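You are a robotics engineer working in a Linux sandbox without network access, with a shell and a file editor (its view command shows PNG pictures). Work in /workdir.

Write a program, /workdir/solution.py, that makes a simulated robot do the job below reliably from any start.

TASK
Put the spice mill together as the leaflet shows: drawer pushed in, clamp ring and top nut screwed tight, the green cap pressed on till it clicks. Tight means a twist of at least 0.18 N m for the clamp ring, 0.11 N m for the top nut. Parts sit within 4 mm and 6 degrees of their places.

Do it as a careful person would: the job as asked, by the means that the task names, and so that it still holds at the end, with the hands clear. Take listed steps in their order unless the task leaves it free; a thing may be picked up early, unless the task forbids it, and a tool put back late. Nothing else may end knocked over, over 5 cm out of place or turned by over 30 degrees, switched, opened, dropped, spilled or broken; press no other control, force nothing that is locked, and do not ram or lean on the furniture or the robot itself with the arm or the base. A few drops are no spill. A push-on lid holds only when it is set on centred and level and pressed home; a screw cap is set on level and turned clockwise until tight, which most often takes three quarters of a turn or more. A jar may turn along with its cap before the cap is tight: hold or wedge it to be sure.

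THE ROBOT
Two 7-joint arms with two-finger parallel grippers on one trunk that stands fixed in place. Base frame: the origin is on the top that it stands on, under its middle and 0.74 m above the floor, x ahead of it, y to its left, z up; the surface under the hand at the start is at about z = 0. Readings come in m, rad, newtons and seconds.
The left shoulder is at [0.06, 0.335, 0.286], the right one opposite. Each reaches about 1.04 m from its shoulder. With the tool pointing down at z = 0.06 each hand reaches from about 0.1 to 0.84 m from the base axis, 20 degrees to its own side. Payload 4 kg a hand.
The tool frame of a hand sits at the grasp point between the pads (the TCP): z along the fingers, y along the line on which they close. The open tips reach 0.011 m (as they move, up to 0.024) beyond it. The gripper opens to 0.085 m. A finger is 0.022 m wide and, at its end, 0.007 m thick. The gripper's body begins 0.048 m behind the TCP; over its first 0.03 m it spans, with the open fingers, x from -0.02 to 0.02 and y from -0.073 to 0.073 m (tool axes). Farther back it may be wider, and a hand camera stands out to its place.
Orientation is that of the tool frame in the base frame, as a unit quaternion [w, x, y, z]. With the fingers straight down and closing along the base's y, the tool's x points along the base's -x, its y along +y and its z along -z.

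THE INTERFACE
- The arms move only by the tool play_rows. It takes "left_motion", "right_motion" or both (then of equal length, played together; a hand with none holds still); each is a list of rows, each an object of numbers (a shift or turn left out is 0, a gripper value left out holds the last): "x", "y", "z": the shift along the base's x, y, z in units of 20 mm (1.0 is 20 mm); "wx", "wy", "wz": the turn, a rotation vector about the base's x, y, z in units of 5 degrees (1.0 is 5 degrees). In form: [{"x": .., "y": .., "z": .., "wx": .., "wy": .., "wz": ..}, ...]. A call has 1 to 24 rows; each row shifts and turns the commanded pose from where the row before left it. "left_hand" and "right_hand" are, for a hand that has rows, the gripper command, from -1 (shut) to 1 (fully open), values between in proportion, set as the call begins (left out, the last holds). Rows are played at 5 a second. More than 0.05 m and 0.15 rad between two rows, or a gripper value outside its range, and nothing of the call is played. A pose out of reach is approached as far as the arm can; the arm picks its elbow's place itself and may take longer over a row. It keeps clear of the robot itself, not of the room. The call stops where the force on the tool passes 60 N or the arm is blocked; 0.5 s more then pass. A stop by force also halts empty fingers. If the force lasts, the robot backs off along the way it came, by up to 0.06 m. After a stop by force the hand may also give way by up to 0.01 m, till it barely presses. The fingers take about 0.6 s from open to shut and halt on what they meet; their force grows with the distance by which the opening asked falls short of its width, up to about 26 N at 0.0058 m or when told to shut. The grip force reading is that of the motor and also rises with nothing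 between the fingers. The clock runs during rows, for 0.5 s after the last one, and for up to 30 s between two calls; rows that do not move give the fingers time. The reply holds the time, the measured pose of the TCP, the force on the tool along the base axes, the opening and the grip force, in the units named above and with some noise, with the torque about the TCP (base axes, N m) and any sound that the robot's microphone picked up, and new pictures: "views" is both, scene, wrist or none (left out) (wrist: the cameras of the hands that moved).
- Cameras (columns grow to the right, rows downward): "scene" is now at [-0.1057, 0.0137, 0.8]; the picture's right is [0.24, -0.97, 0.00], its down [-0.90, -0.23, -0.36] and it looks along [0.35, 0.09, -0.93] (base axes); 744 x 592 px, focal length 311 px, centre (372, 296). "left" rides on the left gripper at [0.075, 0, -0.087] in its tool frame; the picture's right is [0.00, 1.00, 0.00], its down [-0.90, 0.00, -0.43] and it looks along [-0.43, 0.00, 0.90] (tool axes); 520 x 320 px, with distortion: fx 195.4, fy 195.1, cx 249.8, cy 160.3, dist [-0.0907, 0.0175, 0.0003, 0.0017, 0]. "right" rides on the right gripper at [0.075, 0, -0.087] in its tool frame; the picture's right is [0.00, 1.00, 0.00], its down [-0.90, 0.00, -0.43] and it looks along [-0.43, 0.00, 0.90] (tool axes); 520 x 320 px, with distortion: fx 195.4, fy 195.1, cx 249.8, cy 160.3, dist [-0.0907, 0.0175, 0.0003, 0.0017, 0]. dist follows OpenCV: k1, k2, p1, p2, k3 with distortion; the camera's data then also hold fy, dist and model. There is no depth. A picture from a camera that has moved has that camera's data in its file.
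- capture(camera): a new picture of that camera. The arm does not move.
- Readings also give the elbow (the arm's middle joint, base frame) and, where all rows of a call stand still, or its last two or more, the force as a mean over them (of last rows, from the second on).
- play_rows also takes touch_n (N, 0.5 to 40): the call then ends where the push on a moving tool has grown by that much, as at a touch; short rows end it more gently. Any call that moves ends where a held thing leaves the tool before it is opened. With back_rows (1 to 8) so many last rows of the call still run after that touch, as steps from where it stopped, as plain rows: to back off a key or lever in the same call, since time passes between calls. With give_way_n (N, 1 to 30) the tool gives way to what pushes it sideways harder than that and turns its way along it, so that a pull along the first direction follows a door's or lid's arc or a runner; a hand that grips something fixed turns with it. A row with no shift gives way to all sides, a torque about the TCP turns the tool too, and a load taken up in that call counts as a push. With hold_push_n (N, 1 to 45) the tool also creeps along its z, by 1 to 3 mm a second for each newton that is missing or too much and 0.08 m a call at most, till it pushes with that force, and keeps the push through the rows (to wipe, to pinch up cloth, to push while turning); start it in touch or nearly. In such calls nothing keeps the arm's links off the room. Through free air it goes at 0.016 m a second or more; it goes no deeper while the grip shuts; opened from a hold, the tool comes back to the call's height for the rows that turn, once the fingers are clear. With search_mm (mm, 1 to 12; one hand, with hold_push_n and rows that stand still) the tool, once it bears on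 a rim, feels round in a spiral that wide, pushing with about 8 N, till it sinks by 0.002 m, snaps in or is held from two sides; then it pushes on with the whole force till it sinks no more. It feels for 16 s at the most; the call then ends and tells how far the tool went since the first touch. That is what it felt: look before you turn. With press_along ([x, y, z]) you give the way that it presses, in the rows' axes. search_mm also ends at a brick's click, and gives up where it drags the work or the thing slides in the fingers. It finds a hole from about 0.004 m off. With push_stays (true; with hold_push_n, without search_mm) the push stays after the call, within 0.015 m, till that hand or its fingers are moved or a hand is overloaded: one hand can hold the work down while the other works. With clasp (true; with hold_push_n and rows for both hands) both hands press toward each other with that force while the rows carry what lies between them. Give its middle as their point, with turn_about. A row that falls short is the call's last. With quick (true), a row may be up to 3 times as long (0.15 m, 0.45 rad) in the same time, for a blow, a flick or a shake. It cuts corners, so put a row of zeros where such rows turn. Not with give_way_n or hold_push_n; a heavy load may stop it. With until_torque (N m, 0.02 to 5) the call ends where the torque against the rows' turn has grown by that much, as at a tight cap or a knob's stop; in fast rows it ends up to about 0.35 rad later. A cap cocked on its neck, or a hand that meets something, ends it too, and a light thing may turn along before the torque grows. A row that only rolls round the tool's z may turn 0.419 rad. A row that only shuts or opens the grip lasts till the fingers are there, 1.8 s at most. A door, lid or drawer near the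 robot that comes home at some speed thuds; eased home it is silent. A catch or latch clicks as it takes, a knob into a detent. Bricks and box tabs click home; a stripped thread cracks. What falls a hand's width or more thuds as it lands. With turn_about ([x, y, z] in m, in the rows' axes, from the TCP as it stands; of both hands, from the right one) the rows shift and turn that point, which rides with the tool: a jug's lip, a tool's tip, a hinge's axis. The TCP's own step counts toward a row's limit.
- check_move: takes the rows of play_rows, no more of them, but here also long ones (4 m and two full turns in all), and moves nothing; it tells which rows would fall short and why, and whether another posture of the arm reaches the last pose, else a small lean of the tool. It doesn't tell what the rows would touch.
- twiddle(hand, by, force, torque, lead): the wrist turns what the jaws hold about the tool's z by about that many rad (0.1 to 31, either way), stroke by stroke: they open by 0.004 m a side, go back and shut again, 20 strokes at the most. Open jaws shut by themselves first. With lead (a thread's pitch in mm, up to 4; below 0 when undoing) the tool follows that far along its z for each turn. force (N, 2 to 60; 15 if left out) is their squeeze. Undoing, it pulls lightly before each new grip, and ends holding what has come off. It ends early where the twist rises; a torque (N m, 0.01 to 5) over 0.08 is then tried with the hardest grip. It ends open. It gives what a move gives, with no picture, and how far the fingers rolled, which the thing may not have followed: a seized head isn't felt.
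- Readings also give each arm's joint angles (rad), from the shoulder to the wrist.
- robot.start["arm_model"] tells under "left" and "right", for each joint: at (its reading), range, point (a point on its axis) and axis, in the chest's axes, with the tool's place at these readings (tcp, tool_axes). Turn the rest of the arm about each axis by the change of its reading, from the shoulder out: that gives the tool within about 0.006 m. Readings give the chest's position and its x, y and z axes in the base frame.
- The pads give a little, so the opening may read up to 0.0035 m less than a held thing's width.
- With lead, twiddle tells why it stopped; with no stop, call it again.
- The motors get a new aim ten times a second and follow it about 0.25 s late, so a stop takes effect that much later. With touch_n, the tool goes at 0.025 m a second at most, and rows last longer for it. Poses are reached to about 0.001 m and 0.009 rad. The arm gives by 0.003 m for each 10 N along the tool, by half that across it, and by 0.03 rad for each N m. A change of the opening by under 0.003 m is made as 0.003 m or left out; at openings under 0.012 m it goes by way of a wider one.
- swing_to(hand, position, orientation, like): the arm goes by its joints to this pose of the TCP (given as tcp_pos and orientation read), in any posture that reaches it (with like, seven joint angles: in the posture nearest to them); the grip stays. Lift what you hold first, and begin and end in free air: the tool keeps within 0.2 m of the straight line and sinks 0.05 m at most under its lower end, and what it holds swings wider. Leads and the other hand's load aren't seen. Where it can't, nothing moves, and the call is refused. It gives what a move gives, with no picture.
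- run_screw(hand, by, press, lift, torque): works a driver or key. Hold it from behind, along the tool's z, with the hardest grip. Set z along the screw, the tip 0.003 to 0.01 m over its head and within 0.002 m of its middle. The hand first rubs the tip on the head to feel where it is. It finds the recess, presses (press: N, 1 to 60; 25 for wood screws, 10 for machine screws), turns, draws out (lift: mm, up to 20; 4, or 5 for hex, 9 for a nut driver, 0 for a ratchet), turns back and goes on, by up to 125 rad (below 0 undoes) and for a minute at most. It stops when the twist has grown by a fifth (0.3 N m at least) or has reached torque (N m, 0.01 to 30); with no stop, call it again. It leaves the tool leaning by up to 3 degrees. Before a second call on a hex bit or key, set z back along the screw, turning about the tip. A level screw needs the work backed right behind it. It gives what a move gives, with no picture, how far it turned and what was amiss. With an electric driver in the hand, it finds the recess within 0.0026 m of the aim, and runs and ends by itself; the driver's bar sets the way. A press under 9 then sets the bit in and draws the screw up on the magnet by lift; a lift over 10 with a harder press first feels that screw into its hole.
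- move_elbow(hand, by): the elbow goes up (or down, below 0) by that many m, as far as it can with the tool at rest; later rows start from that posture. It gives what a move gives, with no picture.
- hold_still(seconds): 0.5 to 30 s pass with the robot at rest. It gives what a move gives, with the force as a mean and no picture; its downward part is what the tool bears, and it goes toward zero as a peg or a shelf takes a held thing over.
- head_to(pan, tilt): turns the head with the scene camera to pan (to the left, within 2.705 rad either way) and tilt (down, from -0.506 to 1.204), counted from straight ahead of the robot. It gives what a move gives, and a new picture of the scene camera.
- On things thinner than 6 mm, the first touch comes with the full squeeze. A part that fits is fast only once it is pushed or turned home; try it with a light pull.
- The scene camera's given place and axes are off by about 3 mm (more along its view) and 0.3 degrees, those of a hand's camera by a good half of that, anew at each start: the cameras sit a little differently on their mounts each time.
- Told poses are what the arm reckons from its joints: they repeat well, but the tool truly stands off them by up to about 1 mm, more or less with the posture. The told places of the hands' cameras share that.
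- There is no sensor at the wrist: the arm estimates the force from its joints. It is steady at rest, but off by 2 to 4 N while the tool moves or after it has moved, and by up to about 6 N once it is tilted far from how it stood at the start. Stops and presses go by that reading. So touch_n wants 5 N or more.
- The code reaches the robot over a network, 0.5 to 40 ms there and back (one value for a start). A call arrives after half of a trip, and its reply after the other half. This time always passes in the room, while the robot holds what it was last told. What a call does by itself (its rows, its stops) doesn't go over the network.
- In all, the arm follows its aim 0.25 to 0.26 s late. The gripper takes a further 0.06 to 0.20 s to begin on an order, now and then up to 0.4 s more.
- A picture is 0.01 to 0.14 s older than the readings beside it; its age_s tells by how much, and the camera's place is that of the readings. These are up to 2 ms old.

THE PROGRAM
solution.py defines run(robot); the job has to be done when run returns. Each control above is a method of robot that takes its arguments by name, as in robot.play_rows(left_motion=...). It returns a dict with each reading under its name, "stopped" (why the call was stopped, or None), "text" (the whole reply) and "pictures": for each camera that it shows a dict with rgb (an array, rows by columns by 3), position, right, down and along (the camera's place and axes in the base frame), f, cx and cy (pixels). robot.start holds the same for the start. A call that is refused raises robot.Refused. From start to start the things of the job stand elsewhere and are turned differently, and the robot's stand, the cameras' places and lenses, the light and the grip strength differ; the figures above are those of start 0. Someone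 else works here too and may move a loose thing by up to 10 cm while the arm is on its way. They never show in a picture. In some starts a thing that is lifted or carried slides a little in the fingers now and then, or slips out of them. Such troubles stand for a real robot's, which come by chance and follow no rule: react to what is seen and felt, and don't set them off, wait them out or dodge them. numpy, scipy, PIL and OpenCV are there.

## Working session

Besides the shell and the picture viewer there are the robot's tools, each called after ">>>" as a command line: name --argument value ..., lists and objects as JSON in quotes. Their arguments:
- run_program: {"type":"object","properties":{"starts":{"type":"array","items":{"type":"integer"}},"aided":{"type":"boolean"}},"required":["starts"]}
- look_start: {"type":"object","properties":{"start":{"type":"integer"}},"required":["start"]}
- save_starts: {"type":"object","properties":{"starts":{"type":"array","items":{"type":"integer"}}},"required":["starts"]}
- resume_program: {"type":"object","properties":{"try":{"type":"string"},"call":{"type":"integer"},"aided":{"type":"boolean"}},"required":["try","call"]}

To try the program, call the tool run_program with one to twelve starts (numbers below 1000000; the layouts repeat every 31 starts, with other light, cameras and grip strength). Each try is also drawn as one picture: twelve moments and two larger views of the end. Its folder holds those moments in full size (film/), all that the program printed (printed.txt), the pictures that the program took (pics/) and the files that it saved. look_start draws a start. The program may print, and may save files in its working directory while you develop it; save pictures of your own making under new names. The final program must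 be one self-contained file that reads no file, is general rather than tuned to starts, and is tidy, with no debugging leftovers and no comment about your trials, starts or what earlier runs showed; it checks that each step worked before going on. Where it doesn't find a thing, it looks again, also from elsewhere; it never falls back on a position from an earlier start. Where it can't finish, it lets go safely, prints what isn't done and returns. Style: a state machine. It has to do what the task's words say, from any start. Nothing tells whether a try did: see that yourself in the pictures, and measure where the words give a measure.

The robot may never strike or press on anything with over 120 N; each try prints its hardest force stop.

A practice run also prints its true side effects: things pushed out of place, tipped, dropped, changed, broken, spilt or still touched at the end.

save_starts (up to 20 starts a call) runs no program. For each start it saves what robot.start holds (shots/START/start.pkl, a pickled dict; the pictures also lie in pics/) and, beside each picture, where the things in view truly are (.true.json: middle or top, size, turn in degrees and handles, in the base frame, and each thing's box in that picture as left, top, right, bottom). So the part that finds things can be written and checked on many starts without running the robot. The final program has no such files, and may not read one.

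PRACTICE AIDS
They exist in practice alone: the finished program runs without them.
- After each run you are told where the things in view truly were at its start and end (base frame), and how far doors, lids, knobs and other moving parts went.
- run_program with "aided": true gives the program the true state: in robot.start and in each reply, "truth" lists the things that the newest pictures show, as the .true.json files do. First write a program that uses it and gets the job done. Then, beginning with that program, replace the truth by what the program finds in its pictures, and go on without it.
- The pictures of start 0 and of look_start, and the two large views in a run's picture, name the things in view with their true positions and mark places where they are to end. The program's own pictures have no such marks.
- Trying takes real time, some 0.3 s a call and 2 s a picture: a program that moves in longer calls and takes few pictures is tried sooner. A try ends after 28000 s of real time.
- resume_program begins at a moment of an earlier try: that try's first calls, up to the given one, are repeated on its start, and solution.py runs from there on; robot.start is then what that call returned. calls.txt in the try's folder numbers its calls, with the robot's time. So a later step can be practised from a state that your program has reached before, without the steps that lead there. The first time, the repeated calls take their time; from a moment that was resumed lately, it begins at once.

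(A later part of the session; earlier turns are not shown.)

```bash
cd /workdir && cat src/a_*.py src/b_*.py
```

```text
import copy
import functools
import itertools
import operator
from dataclasses import dataclass
from enum import Enum

import cv2
import numpy as np
from scipy import ndimage
from scipy.spatial.transform import Rotation

# ----------------------------------------------------------------------------
# Geometry
# ----------------------------------------------------------------------------

MM = 1e-3
EX, EY, EZ = np.eye(3)
by_cost = operator.itemgetter(0)


def unit(v):
    v = np.asarray(v, float)
    return v / (np.linalg.norm(v, axis=-1, keepdims=True) + 1e-12)


def turn(vector):
    return Rotation.from_rotvec(np.array(vector, float)).as_matrix()


def about(axis, degrees):
    return turn(unit(axis) * np.radians(degrees))


def turn_between(start, end):
    """The rotation vector that takes one orientation to another."""
    return Rotation.from_matrix(end @ start.T).as_rotvec()


def angle(a, b):
    return float(np.degrees(np.arccos(np.clip(unit(a) @ unit(b), -1, 1))))


def wrap(degrees, period=360.0):
    return (degrees + period / 2) % period - period / 2


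def heading(degrees):
    return about(EZ, degrees) @ EX


def bearing(v):
    return float(np.degrees(np.arctan2(v[1], v[0])))


def frame(z, x):
    """The orientation with this z axis whose x axis lies nearest to x."""
    z = unit(z)
    x = np.asarray(x, float) - z * (z @ x)
    if np.linalg.norm(x) < 1e-6:
        return frame(z, np.roll(z, 1) + [0.1, 0.2, 0.3])
    x = unit(x)
    return np.column_stack([x, np.cross(z, x), z])


def swung(a, b):
    """The shortest rotation that takes direction a to direction b."""
    return turn(unit(np.cross(a, b)) * np.radians(angle(a, b)))


def level(v):
    return np.asarray(v) * [1, 1, 0]


def length(v):
    return float(np.linalg.norm(v))


class Pose:
    """A place and an orientation; `a @ b` chains poses, `a(points)` maps points."""

    def __init__(self, p=(0, 0, 0), R=None):
        self.p = np.array(p, float)
        self.R = np.eye(3) if R is None else np.array(R, float)

    def __matmul__(self, other):
        return Pose(self(other.p), self.R @ other.R)

    def __call__(self, points):
        return np.asarray(points) @ self.R.T + self.p

    @property
    def inv(self):
        return Pose(-self.p @ self.R, self.R.T)

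    @property
    def z(self):
        return self.R[:, 2]

    @property
    def yaw(self):
        return bearing(self.R[:, 0])

    @property
    def tilt(self):
        return angle(self.z, EZ)

    def shifted(self, shift):
        return Pose(self.p + shift, self.R)

    def turned(self, rotation, pivot):
        return Pose(rotation @ (self.p - pivot) + pivot, rotation @ self.R)


# ----------------------------------------------------------------------------
# Solids and the edges that a camera sees of them (sizes are given in mm)
# ----------------------------------------------------------------------------


def along_line(a, b, spacing):
    n = max(1, int(round(np.linalg.norm(b - a) / spacing)))
    points = a + np.outer((np.arange(n) + 0.5) / n, b - a)
    return points, np.tile(unit(b - a), (n, 1))


class Block:
    def __init__(self, xs, ys, zs):
        self.span = np.sort(np.array([xs, ys, zs], float)) * MM
        self.middle = self.span.mean(1)
        self.half = self.span[:, 1] - self.middle
        self.corners = np.array(list(itertools.product(*self.span)))
        self.lines = [(self.corners[i], self.corners[i | bit])
                      for bit in (1, 2, 4) for i in range(8) if not i & bit]

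    def distance(self, points):
        d = np.abs(points - self.middle) - self.half
        return np.maximum(np.maximum(d[..., 0], d[..., 1]), d[..., 2])

    def creases(self, spacing):
        return [along_line(a, b, spacing) for a, b in self.lines]

    def contours(self, eye, spacing):
        return []


class Lathe:
    """A turned solid, from its anticlockwise outline of (radius, height)."""

    CELL = 0.25 * MM

    def __init__(self, outline, at=(0, 0, 0), axis=EZ):
        self.outline = np.array(outline, float) * MM
        self.pose = Pose(np.array(at) * MM, frame(axis, EX))
        self.back = self.pose.inv
        self.origin = np.array([0, self.outline[:, 1].min() - 4 * MM])
        cells = (self.outline - self.origin) / self.CELL
        size = cells.max(0).astype(int) + 17
        filled = np.zeros(size[::-1], np.uint8)
        cv2.fillPoly(filled, [np.round(cells).astype(np.int32)], 1)
        self.field = self.CELL * (ndimage.distance_transform_edt(1 - filled)
                                  - np.maximum(ndimage.distance_transform_edt(filled) - 1, 0))

    def distance(self, points):
        local = self.back(points)
        r = np.hypot(local[..., 0], local[..., 1]) / self.CELL
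        z = (local[..., 2] - self.origin[1]) / self.CELL
        j = np.clip(r + 0.5, 0, self.field.shape[1] - 1).astype(int)
        i = np.clip(z + 0.5, 0, self.field.shape[0] - 1).astype(int)
        return self.field[i, j] + self.CELL * np.maximum(np.hypot(r - j, z - i) - 1, 0)

    def creases(self, spacing):
        rings = []
        for r, z in self.outline[self.outline[:, 0] > 0]:
            a = np.linspace(0, 2 * np.pi, max(6, int(2 * np.pi * r / spacing)), endpoint=False)
            c, s = np.cos(a), np.sin(a)
            rings.append((self.pose(np.column_stack([r * c, r * s, z + 0 * a])),
                          np.column_stack([-s, c, 0 * a]) @ self.pose.R.T))
        return rings

    def contours(self, eye, spacing):
        eye = self.back(eye)
        far, towards = np.hypot(eye[0], eye[1]) + 1e-9, np.arctan2(eye[1], eye[0])
        lines = []
        for (r0, z0), (r1, z1) in zip(self.outline, np.roll(self.outline, -1, 0)):
            if z1 - z0 < 1.5 * MM:
                continue
            cosine = (r0 + (r1 - r0) / (z1 - z0) * (eye[2] - z0)) / far
            if abs(cosine) < 1:
                for a in towards + np.arccos(cosine) * np.array([-1, 1]):
                    ends = self.pose([[r * np.cos(a), r * np.sin(a), z] for r, z in ((r0, z0), (r1, z1))])
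                    lines.append(along_line(*ends, spacing))
        return lines


class Shape:
    """A rigid thing made of solids."""

    def __init__(self, *solids):
        self.solids = solids
        self.crease_cache = {}
        self.points = self.creases(4 * MM)[0]
        self.low, self.high = self.points.min(0), self.points.max(0)
        self.middle = (self.low + self.high) / 2
        self.radius = float(np.linalg.norm(self.points - self.middle, axis=1).max())

    def distance(self, points):
        return np.min([solid.distance(points) for solid in self.solids], axis=0)

    def gap(self, points, most):
        """The least distance to these points, as far as it is under `most`."""
        near = points[((points > self.low - most) & (points < self.high + most)).all(1)]
        return min(most, self.distance(near).min()) if len(near) else most

    def creases(self, spacing):
        if spacing not in self.crease_cache:
            pieces = [piece for solid in self.solids for piece in solid.creases(spacing)]
            self.crease_cache[spacing] = [np.vstack(part) for part in zip(*pieces)]
        return self.crease_cache[spacing]

    def hides(self, points, eye):
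        """Which points, in its own frame, this thing covers as seen from the eye."""
        rays = unit(eye - points)
        nearest = np.einsum('ij,ij->i', self.middle - points, rays)
        miss = np.linalg.norm(points + rays * nearest[:, None] - self.middle, axis=1)
        gone = np.maximum(nearest - self.radius, 0.6 * MM)
        hidden = np.zeros(len(points), bool)
        live = np.flatnonzero(miss < self.radius)
        steps = np.arange(8)
        stride = np.full(len(points), 0.5 * MM)
        while len(live):
            t = gone[live, None] + stride[live, None] * steps
            depth = self.distance(points[live, None] + t[..., None] * rays[live, None])
            hidden[live] = (depth < -0.2 * MM).any(1)
            gone[live] = t[:, -1] + np.maximum(depth[:, -1], stride[live])
            stride[live] = np.minimum(stride[live] * 2, 3 * MM)
            live = live[~hidden[live] & (gone[live] < nearest[live] + self.radius)]
        return hidden

    def edges(self, eye, spacing):
        """Points and tangents, in its own frame, of the edges in sight from the eye."""
        spacing = 2.0 ** (round(2 * np.log2(spacing)) / 2)
        pieces = [self.creases(spacing)] + [c for s in self.solids for c in s.contours(eye, spacing)]
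        points, tangents = (np.vstack(part) for part in zip(*pieces))
        seen = ~self.hides(points, eye)
        return points[seen], tangents[seen]


def gap_between(shape, pose, other, other_pose, most):
    relation = other_pose.inv @ pose
    middle = relation(shape.middle)
    if length(middle - np.clip(middle, other.low, other.high)) > shape.radius + most:
        return most
    return min(other.gap(relation(shape.points), most), shape.gap(relation.inv(other.points), most))


# ----------------------------------------------------------------------------
# The mill's parts, each with its origin under its axis
# ----------------------------------------------------------------------------


def ring(bore, radius, height):
    return Shape(Lathe([(bore, 0), (radius, 0), (radius, height), (bore, height)]))


BOX = Shape(Block((-64, 64), (-64, 64), (0, 8)), Block((-60, 60), (-60, 60), (52, 66)),
            Block((-54, -43.5), (-54, 54), (8, 52)), Block((43.5, 54), (-54, 54), (8, 52)),
            Block((-54, 54), (44, 54), (8, 52)),
            Lathe([(18.8, 66), (21.7, 66), (21.7, 82), (18.8, 82)]))
DRAWER = Shape(Block((-49, 49), (-40, -33.6), (0, 40)), Block((-36.5, 36.5), (-33.6, 55.7), (0, 4)),
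               Block((-41.2, -36.5), (-33.6, 60.5), (0, 36)), Block((36.5, 41.2), (-33.6, 60.5), (0, 36)),
               Block((-41.2, 41.2), (55.7, 60.5), (0, 36)),
               Lathe([(0, 0), (3.5, 0), (3.5, 10.5), (8.4, 10.5), (8.4, 19.5), (0, 19.5)], (0, -40, 21), -EY))
BURR = ring(14.2, 17.6, 22)
CLAMP = Shape(Lathe([(23, 0), (27, 0), (27, 16), (15, 16), (15, 12), (23, 12)]))
SPINDLE = Shape(Lathe([(0, 0), (2.8, 0), (2.8, 10), (11.5, 10), (11.5, 14), (7, 32), (5.5, 32), (5.5, 104),
                       (3.9, 104), (3.9, 117), (3, 117), (3, 131), (0, 131)]))
HOPPER = Shape(Lathe([(28, 0), (30.6, 0), (30.6, 6.5), (47, 37.5), (47, 46), (44.2, 46), (44.2, 37),
                      (15.3, 7.7), (15.3, 6), (28, 6)]))
LID = Shape(Lathe([(5.9, 0), (43, 0), (43, 6), (48, 6), (48, 10), (14, 10), (14, 24), (5.9, 24)]))
WASHER = ring(6.4, 11.8, 8)
CRANK = Shape(Lathe([(4.1, 0), (11.1, 0), (11.1, 11), (4.1, 11)]), Block((8, 55), (-7.1, 7.1), (0, 5.2)),
              Lathe([(0, 0), (11, 0), (11, 10), (3.4, 10), (3.4, 45.5), (0, 45.5)], (62, 0, 0)))
COLLAR = ring(3.9, 9.9, 8)
NUT = Shape(Lathe([(3, 0), (13.6, 0), (13.6, 15), (11.5, 17), (0, 17), (0, 12), (3, 12)]))
KNOB = ring(4.2, 12.9, 26)
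CAP = Shape(Lathe([(3.3, 0), (7.9, 0), (7.9, 10), (5, 13), (0, 13), (0, 9), (3.3, 9)]))
PIN = np.array([62, 0, 0]) * MM
CRANK_WITH_KNOB = Shape(*CRANK.solids, Lathe([(0, 11), (12.9, 11), (12.9, 37), (0, 37)], PIN / MM))
HOLDER = ring(9, 15, 20)
BOARD = Shape(Block((-140, 140), (-420, 420), (0, 12)))
BOARD_TOP = BOARD.high[2]
LEAFLET = Shape(Block((-3, 0), (-210, 210), (0, 300)))
SPINDLE_IN_HOLDER = Shape(*SPINDLE.solids, *HOLDER.solids)


@dataclass(frozen=True)
class Colour:
    """Against the board's white: the logs of red over green and of green over blue, and how much darker."""
    red: float = 0.02
    yellow: float = 0.0
    dark: float = 0.0


WALNUT, BRASS = Colour(0.27, 0.16), Colour(0.24, 0.68)


@dataclass(frozen=True)
class Handle:
    """A stretch of a part that the pads can take, between two heights (mm).

    It is round, or with `wall` a wall whose faces look that way (degrees).
    """
    width: float
    low: float
    high: float
    at: tuple = (0, 0)
    wall: float = None

    def point(self, height):
        return np.array([*self.at, height]) * MM


@dataclass(eq=False)
class Part:
    """A part of the mill: `seat` is its place in the box's frame (mm), `tumbles` the tilts it may fall into."""
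    name: str
    shape: Shape
    colour: Colour
    handles: list
    seat: tuple = (0, 0, 0)
    tumbles: tuple = ()
    round: bool = True
    spare_handles: int = 0
    pose: Pose = None
    fitted: bool = False
    screwed: float = 0.0
    misses: int = 0

    @property
    def reversible(self):
        return self.tumbles == (90,)

    @property
    def middle(self):
        return self.pose(self.shape.middle)

    @property
    def tint(self):
        """Its colour, unless it is bare metal, which mirrors whatever is near."""
        return None if self.colour.dark else self.colour

    @property
    def fitting_handles(self):
        return self.handles[:len(self.handles) - self.spare_handles]


def mill_parts():
    """The parts in the leaflet's order."""
    rim = [Handle(2.8, 38, 46, tuple(45.6 * heading(a)[:2]), a) for a in range(0, 360, 15)]
    walls = [Handle(6.4, 21, 40, (21.5, -36.8), 90), Handle(6.4, 21, 40, (-21.5, -36.8), 90),
             Handle(4.7, 14, 36, (0, 58.1), 90), Handle(4.7, 14, 36, (38.8, 5), 0), Handle(4.7, 14, 36, (-38.8, 5), 0)]
    hub_and_pin = [Handle(22.5, 1.5, 11, wall=90), Handle(7, 22, 46, (62, 0))]
    return [
        Part('box', BOX, WALNUT, [Handle(45, 68, 82)], round=False),
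        Part('drawer', DRAWER, Colour(0.21, 0.38), walls, (0, -20.4, 10), (90, 180, 270), False, spare_handles=3),
        Part('burr ring', BURR, Colour(dark=0.3), [Handle(36, 8, 22)], (0, 0, 66), (90,)),
        Part('clamp ring', CLAMP, Colour(dark=0.6), [Handle(54, 2, 16)], (0, 0, 76), (90, 180)),
        Part('spindle', SPINDLE, Colour(dark=0.2), [Handle(11, 80, 104)], (0, 0, 54), (94,)),
        Part('hopper', HOPPER, Colour(0.33, 1.0), rim, (0, 0, 86), (66, 180)),
        Part('lid', LID, WALNUT, [Handle(28, 12, 24)], (0, 0, 126), (158, 180)),
        Part('thrust washer', WASHER, Colour(-0.3, -0.44), [Handle(24, 1.2, 8)], (0, 0, 150), (90,)),
        Part('crank', CRANK, Colour(0.65, 0.04), hub_and_pin, (0, 0, 158), (95, 265), False, spare_handles=1),
        Part('lock collar', COLLAR, BRASS, [Handle(20, 1.2, 8)], (0, 0, 171), (90,)),
        Part('top nut', NUT, Colour(dark=1.0), [Handle(28, 1.5, 15)], (0, 0, 179), (90, 180)),
        Part('knob', KNOB, Colour(0.16, 0.3), [Handle(26, 8, 26)], (62, 0, 169), (90,)),
        Part('cap', CAP, Colour(-0.44, 0.42), [Handle(16, 1.5, 10)], (62, 0, 196), (90, 135, 180)),
    ]
```

```bash
cd /workdir && cat src/c_*.py src/e_*.py
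```

```text
# ----------------------------------------------------------------------------
# Pictures and fitting shapes to them
# ----------------------------------------------------------------------------

INDEPENDENT_EDGES = 60
GAMMA = 2.2


def edge_directions(rgb):
    """A picture's gradients as doubled angles, with a length of nearly 1 on a clear edge."""
    gx, gy = (cv2.Sobel(rgb, cv2.CV_32F, *d, scale=1 / 8) for d in ((1, 0), (0, 1)))
    xx, yy, xy = (gx * gx).sum(2), (gy * gy).sum(2), (gx * gy).sum(2)
    return np.dstack([xx - yy, 2 * xy]) / (xx + yy + (0.05 * (rgb.mean(2) + 25)) ** 2)[..., None]


class View:
    """A picture with its camera's pose, and the things known to be in its way."""

    def __init__(self, picture, camera=None):
        self.light = cv2.GaussianBlur(np.asarray(picture['rgb'], np.float32) ** GAMMA, (0, 0), 0.6)
        self.rgb = self.light ** (1 / GAMMA)
        self.size = np.array(self.rgb.shape[1::-1])
        self.camera = camera or told_camera(picture)
        self.focal = np.array([picture['f'], picture.get('fy', picture['f'])])
        self.centre = np.array([picture['cx'], picture['cy']])
        self.dist = np.asarray(picture.get('dist', np.zeros(5)), float)
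        self.clear = np.ones(self.rgb.shape[:2], bool)
        self.screens = []
        self.tool = None
        self.white = None
        self.likenesses = {}
        self.directions = edge_directions(self.rgb)

    def pixels(self, points):
        local = (np.asarray(points) - self.camera.p) @ self.camera.R
        depth = np.maximum(local[..., 2], 1e-4)
        x, y = np.clip(local[..., 0] / depth, -3, 3), np.clip(local[..., 1] / depth, -3, 3)
        k1, k2, p1, p2, k3 = self.dist
        r2 = x * x + y * y
        scale = 1 + r2 * (k1 + r2 * (k2 + r2 * k3))
        bent = np.stack([x * scale + 2 * p1 * x * y + p2 * (r2 + 2 * x * x),
                         y * scale + p1 * (r2 + 2 * y * y) + 2 * p2 * x * y], -1)
        return bent * self.focal + self.centre

    def covered(self, bodies):
        """The pixels that these convex bodies, each given by its corners, cover."""
        covered = np.zeros(self.clear.shape, np.uint8)
        for corners in bodies:
            ahead = corners[(corners - self.camera.p) @ self.camera.z > 0.01]
            if len(ahead) > 2:
                cv2.fillConvexPoly(covered, cv2.convexHull(np.round(self.pixels(ahead)).astype(np.int32)), 1)
        return cv2.dilate(covered, np.ones((3, 3), np.uint8)) > 0

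    def masked(self, bodies):
        """This picture without what the bodies cover."""
        view = copy.copy(self)
        view.clear, view.screens = self.clear & ~self.covered(bodies), []
        return view

    def shows(self, uv, border=2):
        inside = ((uv >= border) & (uv <= self.size - 1 - border)).all(-1)
        return inside & self.lookup(self.clear, uv)

    def lookup(self, image, uv):
        cell = np.clip(uv + 0.5, 0, self.size - 1).astype(int)
        return image[cell[..., 1], cell[..., 0]]

    @staticmethod
    def sample(image, uv):
        uv = np.asarray(uv, np.float32)
        return cv2.remap(image, uv[..., 0], uv[..., 1], cv2.INTER_LINEAR, borderMode=cv2.BORDER_REPLICATE)

    def metres_per_pixel(self, point):
        return float(np.linalg.norm(point - self.camera.p) / self.focal[0])

    def unscreened(self, points):
        free = np.ones(len(points), bool)
        for shape, pose in self.screens:
            back = pose.inv
            free &= ~shape.hides(back(points), back(self.camera.p))
        return free

    def edges(self, shape, pose, pitch=2.5):
        """The shape's edges that this picture should show, about `pitch` pixels apart."""
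        middle = pose(shape.middle)
        spacing = max(pitch * self.metres_per_pixel(middle), shape.radius / 30)
        points, tangents = shape.edges(pose.inv(self.camera.p), spacing)
        placed = pose(points)
        keep = self.shows(self.pixels(placed)) & self.unscreened(placed)
        return points[keep], tangents[keep]

    def normals(self, points, tangents):
        uv = self.pixels(points)
        run = unit(self.pixels(points + 0.1 * MM * tangents) - uv)
        return uv, np.column_stack([-run[:, 1], run[:, 0]])

    def nearest_edges(self, uv, normals, reach):
        """For each pixel, how far along its normal the likeliest edge lies, and how clear it is."""
        offsets = np.arange(-np.ceil(2 * reach) - 1.5, np.ceil(2 * reach) + 1.6, 0.5)
        line = uv[:, None] + offsets[:, None] * normals[:, None]
        side = np.column_stack([normals[:, 1], -normals[:, 0]])[:, None]
        light = sum(self.sample(self.light, line + k * side) for k in (-1, 0, 1)) / 3
        tone = light ** (1 / GAMMA)
        slope = np.linalg.norm(light[:, 2:] - light[:, :-2], axis=2)
        contrast = np.linalg.norm(tone[:, 2:] - tone[:, :-2], axis=2) / (tone[:, 1:-1].mean(2) + 40)
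        before, here, after = slope[:, :-2], slope[:, 1:-1], slope[:, 2:]
        clarity = contrast[:, 1:-1] ** 2 / (contrast[:, 1:-1] ** 2 + 0.06 ** 2)
        clarity *= (here >= before) & (here > after)
        places = offsets[2:-2] + 0.25 * (after - before) / np.maximum(2 * here - before - after, 1e-6)
        best = np.argmax(clarity * np.exp(-0.5 * (offsets[2:-2] / reach) ** 2), axis=1)
        rows = np.arange(len(uv))
        return np.where(clarity[rows, best] > 0, places[rows, best], 0), clarity[rows, best]

    def agreement(self, uv, normals):
        """How well the picture's gradients line up with these normals, from -1 to 1."""
        found = self.lookup(self.directions, uv)
        nx, ny = normals[..., 0], normals[..., 1]
        return found[..., 0] * (nx * nx - ny * ny) + found[..., 1] * 2 * nx * ny

    def matches(self, colour):
        """For each pixel, how like this colour it is, from 0 to 1."""
        tone = np.log((self.rgb + 8) / (self.white + 8))
        chroma, wanted = tone[..., :2] - tone[..., 1:], np.array([colour.red, colour.yellow])
        strength = np.clip(chroma @ wanted / (wanted @ wanted), 0.6, 1.5)
        leeway = 0.04 + 0.12 * length(wanted) + 0.05 * np.clip(-tone[..., 1], 0, 1.5)
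        like = np.exp(-0.5 * (np.linalg.norm(chroma - strength[..., None] * wanted, axis=2) / leeway) ** 2)
        return (like * np.clip(-tone[..., 1] / colour.dark, 0, 1) ** 2 if colour.dark else like).astype(np.float32)

    def likeness(self, colour):
        """For each pixel, how much of this colour there is within two pixels of it; any colour will do for None."""
        if colour not in self.likenesses:
            like = cv2.medianBlur(self.matches(colour), 3) if colour else np.ones(self.clear.shape, np.float32)
            self.likenesses[colour] = cv2.dilate(like, cv2.getStructuringElement(cv2.MORPH_ELLIPSE, (5, 5)))
        return self.likenesses[colour]

    def nearness(self, uv):
        """For each pixel, how near it is to one of these, from 0 to 1."""
        blank = np.ones(self.clear.shape, np.uint8)
        blank[tuple(np.round(uv[self.shows(uv)]).astype(int).T[::-1])] = 0
        return np.exp(-0.5 * (np.minimum(cv2.distanceTransform(blank, cv2.DIST_L2, 3), 9) / 1.8) ** 2)


def told_camera(picture):
    axes = np.column_stack([picture['right'], picture['down'], picture['along']])
    return Pose(picture['position'], Rotation.from_matrix(axes).as_matrix())


def freedom(shift, degrees, axes=None):
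    """How far a fit may stray: mm along and degrees about each of these axes."""
    axes = np.eye(3) if axes is None else axes
    spread = np.concatenate([np.broadcast_to(shift, 3) * MM, np.radians(np.broadcast_to(degrees, 3))])
    return np.kron(np.eye(2), axes.T) / spread[:, None]


@dataclass
class Fit:
    pose: Pose
    support: float = 0.0
    samples: int = 0


def fit_shape(shape, guess, views, prior, reaches=(3, 2, 1.2, 0.8), carriers=None, colour=None):
    """Pulls a shape's edges onto those of its colour in the views, held back by the prior.

    With carriers, the pose is counted from each view's own carrier (the hand that holds the thing).
    """
    pose, support, count = guess, 0.0, 0
    carriers = carriers or [Pose()] * len(views)
    for stage, reach in enumerate(reaches):
        if stage % 2 == 0:
            edges = [view.edges(shape, carrier @ pose) for view, carrier in zip(views, carriers)]
        middle = pose(shape.middle)
        rows, gaps, weights, shares = [], [], [], []
        for view, carrier, (points, tangents) in zip(views, carriers, edges):
            if len(points) < 4:
                continue
            placed = carrier(pose(points))
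            uv, normals = view.normals(placed, tangents @ (carrier.R @ pose.R).T)
            gap, clarity = view.nearest_edges(uv, normals, reach)
            pull = np.column_stack([((view.pixels(placed + 0.1 * MM * axis) - uv) * normals).sum(1)
                                    for axis in carrier.R.T]) / (0.1 * MM)
            rows.append(np.hstack([pull, np.cross(pose(points) - middle, pull)]))
            gaps.append(gap)
            weights.append(clarity * view.lookup(view.likeness(colour), uv))
            shares.append(np.full(len(gap), min(1, INDEPENDENT_EDGES / len(gap))))
        if not rows:
            return Fit(guess)
        rows, gaps, weights = np.vstack(rows), np.concatenate(gaps), np.concatenate(weights)
        strayed = np.concatenate([middle - guess(shape.middle), turn_between(guess.R, pose.R)])
        step = np.zeros(6)
        for _ in range(4):
            trust = np.concatenate(shares) * weights / (1 + ((gaps - rows @ step) / (0.6 * reach)) ** 2) ** 2
            step = np.linalg.solve(rows.T @ (rows * trust[:, None]) + prior.T @ prior,
                                   rows.T @ (trust * gaps) - prior.T @ prior @ strayed)
        pose = pose.turned(turn(step[3:]), middle).shifted(step[:3])
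        support, count = float(np.mean(weights * np.exp(-0.5 * ((gaps - rows @ step) / 0.7) ** 2))), len(gaps)
    return Fit(pose, support, count)


def grid(step, *reaches):
    """Shifts (m) on a grid of this step that reaches so many mm either way along each axis."""
    return np.array(list(itertools.product(*(np.arange(-(r // step), r // step + 0.5) * step for r in reaches)))) * MM


def sweep(shape, views, pose, shifts, colour=None):
    """How well the pictures' edges agree with a shape's at each of these shifts from a pose."""
    middle = pose(shape.middle)
    total, count = 0.0, 1e-9
    for view in views:
        spacing = max(3 * view.metres_per_pixel(middle), shape.radius / 12)
        points, tangents = shape.edges(pose.inv(view.camera.p), spacing)
        placed = pose(points)
        normals = view.normals(placed, tangents @ pose.R.T)[1]
        uv = view.pixels(placed + shifts[:, None])
        seen = view.shows(uv) & view.unscreened(placed)
        weight = seen * view.lookup(view.likeness(colour), uv)
        total = total + (view.agreement(uv, normals) * weight).sum(1)
        count = count + 0.7 * seen.sum(1) + 0.4 * len(points)
    return total / count


def find_shape(shape, view, poses, shifts, prior, carrier=Pose(), colour=None, margin=0.0):
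    """Sweeps a shape over all these poses and shifts, and gives the best fit from the likeliest of them.

    A fit that is shifted far has to beat one that is not by the margin.
    """
    def doubt(shift):
        return margin * np.minimum(1, np.linalg.norm(shift, axis=-1) / (4 * MM)) ** 2

    scores = np.array([sweep(shape, [view], carrier @ pose, shifts @ carrier.R.T, colour) for pose in poses])
    scores -= doubt(shifts)
    fits = []
    while len(fits) < 4 and np.isfinite(scores.max()):
        i, j = np.unravel_index(np.argmax(scores), scores.shape)
        fit = fit_shape(shape, poses[i].shifted(shifts[j]), [view], prior, (2, 1.5, 1.2, 0.8), [carrier], colour)
        fits.append((doubt(fit.pose.p - poses[i].p) - fit.support * fit.samples / (fit.samples + 15), fit))
        scores[max(0, i - 1):i + 2, np.linalg.norm(shifts - shifts[j], axis=1) < 2.5 * MM] = -np.inf
    return min(fits, key=by_cost)[1]


# ----------------------------------------------------------------------------
# The arms
# ----------------------------------------------------------------------------

UPPER_ARM, FOREARM, WRIST_TO_TCP = 0.421, 0.314, 0.3095
WIDEST = 0.085
MOUNT = Pose([0.075, 0, -0.087], frame([-0.43, 0, 0.9], EY))
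OUT_OF_REACH = 'a pose was out of reach'


def tip_reach(opening):
    """How far the fingertips stand beyond the TCP at this opening."""
    return np.sqrt(0.05715 ** 2 - (opening / 2 - 0.0055) ** 2) - 0.0326


@functools.lru_cache(maxsize=None)
def gripper_shape(millimetres):
    half, tip = millimetres / 2, tip_reach(millimetres * MM) / MM
    blocks = [Block((-22, 22), (-38, 38), (-90, -56)), Block((-42, 42), (-42, 42), (-265, -92)),
              Block((42, 92), (-16, 16), (-120, -73)), Block((42, 77), (-49, 49), (-174, -126)),
              Block((-55, -22), (-20, 20), (-126, -82)), Block((-52, 52), (-52, 52), (-350, -265))]
    for side in (1, -1):
        blocks += [Block((-11, 11), (side * half, side * (half + 7)), (tip - 37.5, tip)),
                   Block((-9, 9), (side * (half + 7), side * (half + 14)), (tip - 38, tip - 5)),
                   Block((-20, 20), (side * (half / 2 + 5), side * (half + 31)), (-50, tip - 38)),
                   Block((-20, 20), (side * 8, side * max(half + 31, 62)), (-92, -50))]
    return Shape(*blocks)


def gripper(opening):
    """The hand with its wrist and camera, in the tool's frame."""
    return gripper_shape(int(round(min(opening, WIDEST) / MM)))


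def rolling_gripper(opening):
    """The room that the hand takes as it rolls about its fingers' axis."""
    drums = {(np.hypot(*np.abs(block.span[:2]).max(1)) / MM, *block.span[2] / MM) for block in gripper(opening).solids}
    return Shape(*[Lathe([(0, low), (radius, low), (radius, high), (0, high)]) for radius, low, high in drums])


class Hand:
    """One arm: its latest readings, the pose that it was told, and what it can reach."""

    def __init__(self, name, start):
        self.name = name
        self.side = 1 if name == 'left' else -1
        self.shoulder = np.add(start['arm_model'][name]['point'][1], start['chest position'])
        self.mount = MOUNT
        self.white = None
        self.load = None
        self.read(start)
        self.aim, self.sure = self.pose, True
        aside = level(self.shoulder) + 0.36 * heading(70 * self.side) + 0.33 * EZ
        self.rest = Pose(aside, self.unrolled(aside, -EZ) @ about(EZ, 40 * self.side))

    @property
    def resting(self):
        return length(self.aim.p - self.rest.p) < 0.02

    def read(self, reply):
        w, x, y, z = reply[self.name + '_orientation']
        self.pose = Pose(reply[self.name + '_tcp_pos'], Rotation.from_quat([x, y, z, w]).as_matrix())
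        self.force = np.array(reply[self.name + '_contact_force'])
        self.moment = np.array(reply[self.name + '_moment'])
        self.opening = reply[self.name + '_opening']
        self.joints = np.array(reply[self.name + '_joint angles'])
        self.elbow = np.array(reply[self.name + '_elbow'])

    def posture(self, p, z):
        """Elbow, wrist and the elbow's axis for a tool at p pointing along z, with the elbow up."""
        wrist = p - WRIST_TO_TCP * z
        span = np.linalg.norm(wrist - self.shoulder)
        out = (wrist - self.shoulder) / span
        hinge = unit(np.cross(EZ, out))
        run = (UPPER_ARM ** 2 - FOREARM ** 2 + span ** 2) / (2 * span)
        rise = np.sqrt(max(UPPER_ARM ** 2 - run ** 2, 0))
        return self.shoulder + run * out + rise * np.cross(out, hinge), wrist, hinge

    def links(self, pose):
        """Points along the arm, from the shoulder to the gripper's root."""
        elbow, wrist, _ = self.posture(pose.p, pose.z)
        joints = self.shoulder, elbow, wrist, pose.p - 0.2 * pose.z
        return np.vstack([np.linspace(a, b, 8) for a, b in zip(joints, joints[1:])])

    def unrolled(self, p, z):
        """The tool's orientation with the wrist in the middle of its roll."""
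        elbow, wrist, hinge = self.posture(p, z)
        y = -swung(wrist - elbow, z) @ hinge
        return np.column_stack([np.cross(y, z), y, z])

    def roll(self, pose):
        return bearing(self.unrolled(pose.p, pose.z).T @ pose.R[:, 0])

    def plain_joints(self, pose):
        """About the joint angles that reach a pose with the elbow up."""
        elbow, wrist, hinge = self.posture(pose.p, pose.z)
        upper, fore = elbow - self.shoulder, wrist - elbow
        return np.radians([-self.side * bearing(wrist - self.shoulder), 90 - bearing([upper @ np.cross(hinge, EZ), upper[2]]),
                           0, angle(upper, fore), 0, angle(fore, pose.z), self.side * self.roll(pose)])

    def strain(self, pose, roll=True):
        """How near a pose is to the arm's limits: 0 is easy, over 1 is out of reach."""
        elbow, wrist, hinge = self.posture(pose.p, pose.z)
        span = np.linalg.norm(wrist - self.shoulder)
        outward = wrist - self.shoulder
        if np.hypot(*outward[:2]) < 0.12 or abs(bearing(outward)) > 125:
            return 2.0
        by_mast = (-self.side * bearing(outward) - 72) / 22 if self.side * wrist[1] < 0.14 else 0
        return max(0.0, (0.30 - span) / 0.047, (span - 0.64) / 0.07, by_mast,
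                   (angle(wrist - elbow, pose.z) - 90) / 20, (abs(self.roll(pose)) - 100) / 42 if roll else 0)

    def straight(self, start, end, stride=0.045, sweep=0.14):
        """Poses on the straight way from start to end, one for each row."""
        spin = turn_between(start.R, end.R)
        n = int(np.ceil(max(np.linalg.norm(end.p - start.p) / stride, np.linalg.norm(spin) / sweep, 1e-3)))
        return [Pose(start.p + (end.p - start.p) * k / n, turn(spin * k / n) @ start.R) for k in range(1, n + 1)]

    def across(self, start, end):
        """Poses from start to end that go round the shoulder and keep the wrist within its roll."""
        joint = self.side * np.degrees(self.joints[6])
        first, last = self.roll(start), self.roll(end)
        if abs(first) > 145:
            first = joint + wrap(first - joint)
        lean = turn_between(np.eye(3), swung(start.z, end.z))
        ends = [level(pose.p - WRIST_TO_TCP * pose.z - self.shoulder) for pose in (start, end)]
        radii, bearings = [length(end) for end in ends], [bearing(end) for end in ends]
        chord = np.linalg.norm(np.linspace(*ends, 20), axis=1)
        circling = chord.min() < min(*radii, 0.27) - 0.01 or abs(bearings[1] - bearings[0]) > 180

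        def at(s):
            z = turn(lean * s) @ start.z
            p = start.p + (end.p - start.p) * s
            if circling:
                radius = np.interp(s, (0, 1), radii) - max(0.0, np.mean(radii) - 0.3) * np.sin(np.pi * s)
                p = level(self.shoulder + WRIST_TO_TCP * z) + radius * heading(np.interp(s, (0, 1), bearings)) + p[2] * EZ
            return Pose(p, self.unrolled(p, z) @ about(EZ, first + (last - first) * s))

        count = len(self.straight(start, end))
        for _ in range(5):
            way = [at(k / count) for k in range(1, count + 1)]
            excess = max(max(length(b.p - a.p) / 0.048, length(turn_between(a.R, b.R)) / 0.147)
                         for a, b in zip([start] + way, way))
            if excess < 1:
                break
            count = int(count * min(excess, 2.5)) + 1
        return way


class Rig:
    """The robot's two arms and its cameras."""

    def __init__(self, robot):
        self.robot = robot
        self.left, self.right = self.hands = Hand('left', robot.start), Hand('right', robot.start)
        self.reply = robot.start
        self.middle = (self.left.shoulder + self.right.shoulder) / 2
        self.snaps = 0

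    def other(self, hand):
        return self.right if hand is self.left else self.left

    def take(self, reply):
        self.reply = reply
        self.snaps += 'snap' in reply['text']
        for hand in self.hands:
            hand.read(reply)
        return reply

    def play(self, ways, grips=None, **options):
        """Takes each hand through its list of poses; gives the reason if it was stopped."""
        count = max(len(way) for way in ways.values())
        for first in range(0, count, 24):
            call = dict(options)
            for hand, way in ways.items():
                rows = []
                for k in range(first, min(first + 24, count)):
                    pose = way[min(k, len(way) - 1)]
                    step = np.concatenate([(pose.p - hand.aim.p) / 0.02,
                                           turn_between(hand.aim.R, pose.R) / np.radians(5)])
                    rows.append(dict(zip(('x', 'y', 'z', 'wx', 'wy', 'wz'), np.round(step, 6).tolist())))
                    hand.aim = pose
                call[hand.name + '_motion'] = rows
                if grips and grips.get(hand) is not None and first == 0:
                    call[hand.name + '_hand'] = float(np.clip(2 * grips[hand] / WIDEST - 1, -1, 1))
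            reply = self.take(self.robot.play_rows(**call))
            stopped = reply['stopped'] or (OUT_OF_REACH if 'out of reach' in reply['text'] else None)
            yielding = 'hold_push_n' in options or 'give_way_n' in options
            for hand in ways:
                if stopped or yielding:
                    hand.aim, hand.sure = hand.pose, False
            if stopped:
                return stopped
        return None

    def move(self, hand, pose, grip=None, stride=0.045, sweep=0.14, **options):
        return self.play({hand: hand.straight(hand.aim, pose, stride, sweep)}, {hand: grip}, **options)

    def touch(self, hand, goal, force, stride=0.005):
        """Goes straight toward the goal till the push grows by this force; gives the reason of any other stop."""
        start, way = hand.aim, unit(goal.p - hand.aim.p)
        stopped = self.move(hand, goal, stride=stride, touch_n=force)
        if stopped and 'as much as was asked' in stopped:
            hand.aim = Pose(start.p + way * (way @ (hand.pose.p - start.p)), goal.R)
            return None
        return stopped

    def swing(self, hand, pose):
        x, y, z, w = Rotation.from_matrix(pose.R).as_quat()
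        reply = self.take(self.robot.swing_to(hand=hand.name, position=pose.p.tolist(), orientation=[w, x, y, z],
                                              like=hand.plain_joints(pose).tolist()))
        hand.aim, hand.sure = (hand.pose, False) if reply['stopped'] else (pose, True)
        return reply['stopped']

    def twiddle(self, hand, **options):
        reply = self.take(self.robot.twiddle(hand=hand.name, **options))
        hand.aim, hand.sure = hand.pose, False
        return reply

    def grip(self, hand, opening):
        return self.play({hand: [hand.aim]}, {hand: opening})

    def look(self, hand):
        """A picture from a hand's camera, with the hand's own fingers masked."""
        picture = self.take(self.robot.play_rows(**{hand.name + '_motion': [{}]}, views='wrist'))['pictures'][hand.name]
        tool = Pose(hand.pose.p, told_camera(picture).R @ MOUNT.R.T)
        view = View(picture, tool @ hand.mount)
        view.tool, view.white = tool, hand.white
        return view.masked([tool(block.corners) for block in gripper(hand.opening).solids if block.span[2, 1] > -0.065])

    def overview(self, pan):
        """A picture from the head's camera, turned by so many degrees."""
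        return View(self.take(self.robot.head_to(pan=float(np.radians(pan)), tilt=1.2))['pictures']['scene'])
```

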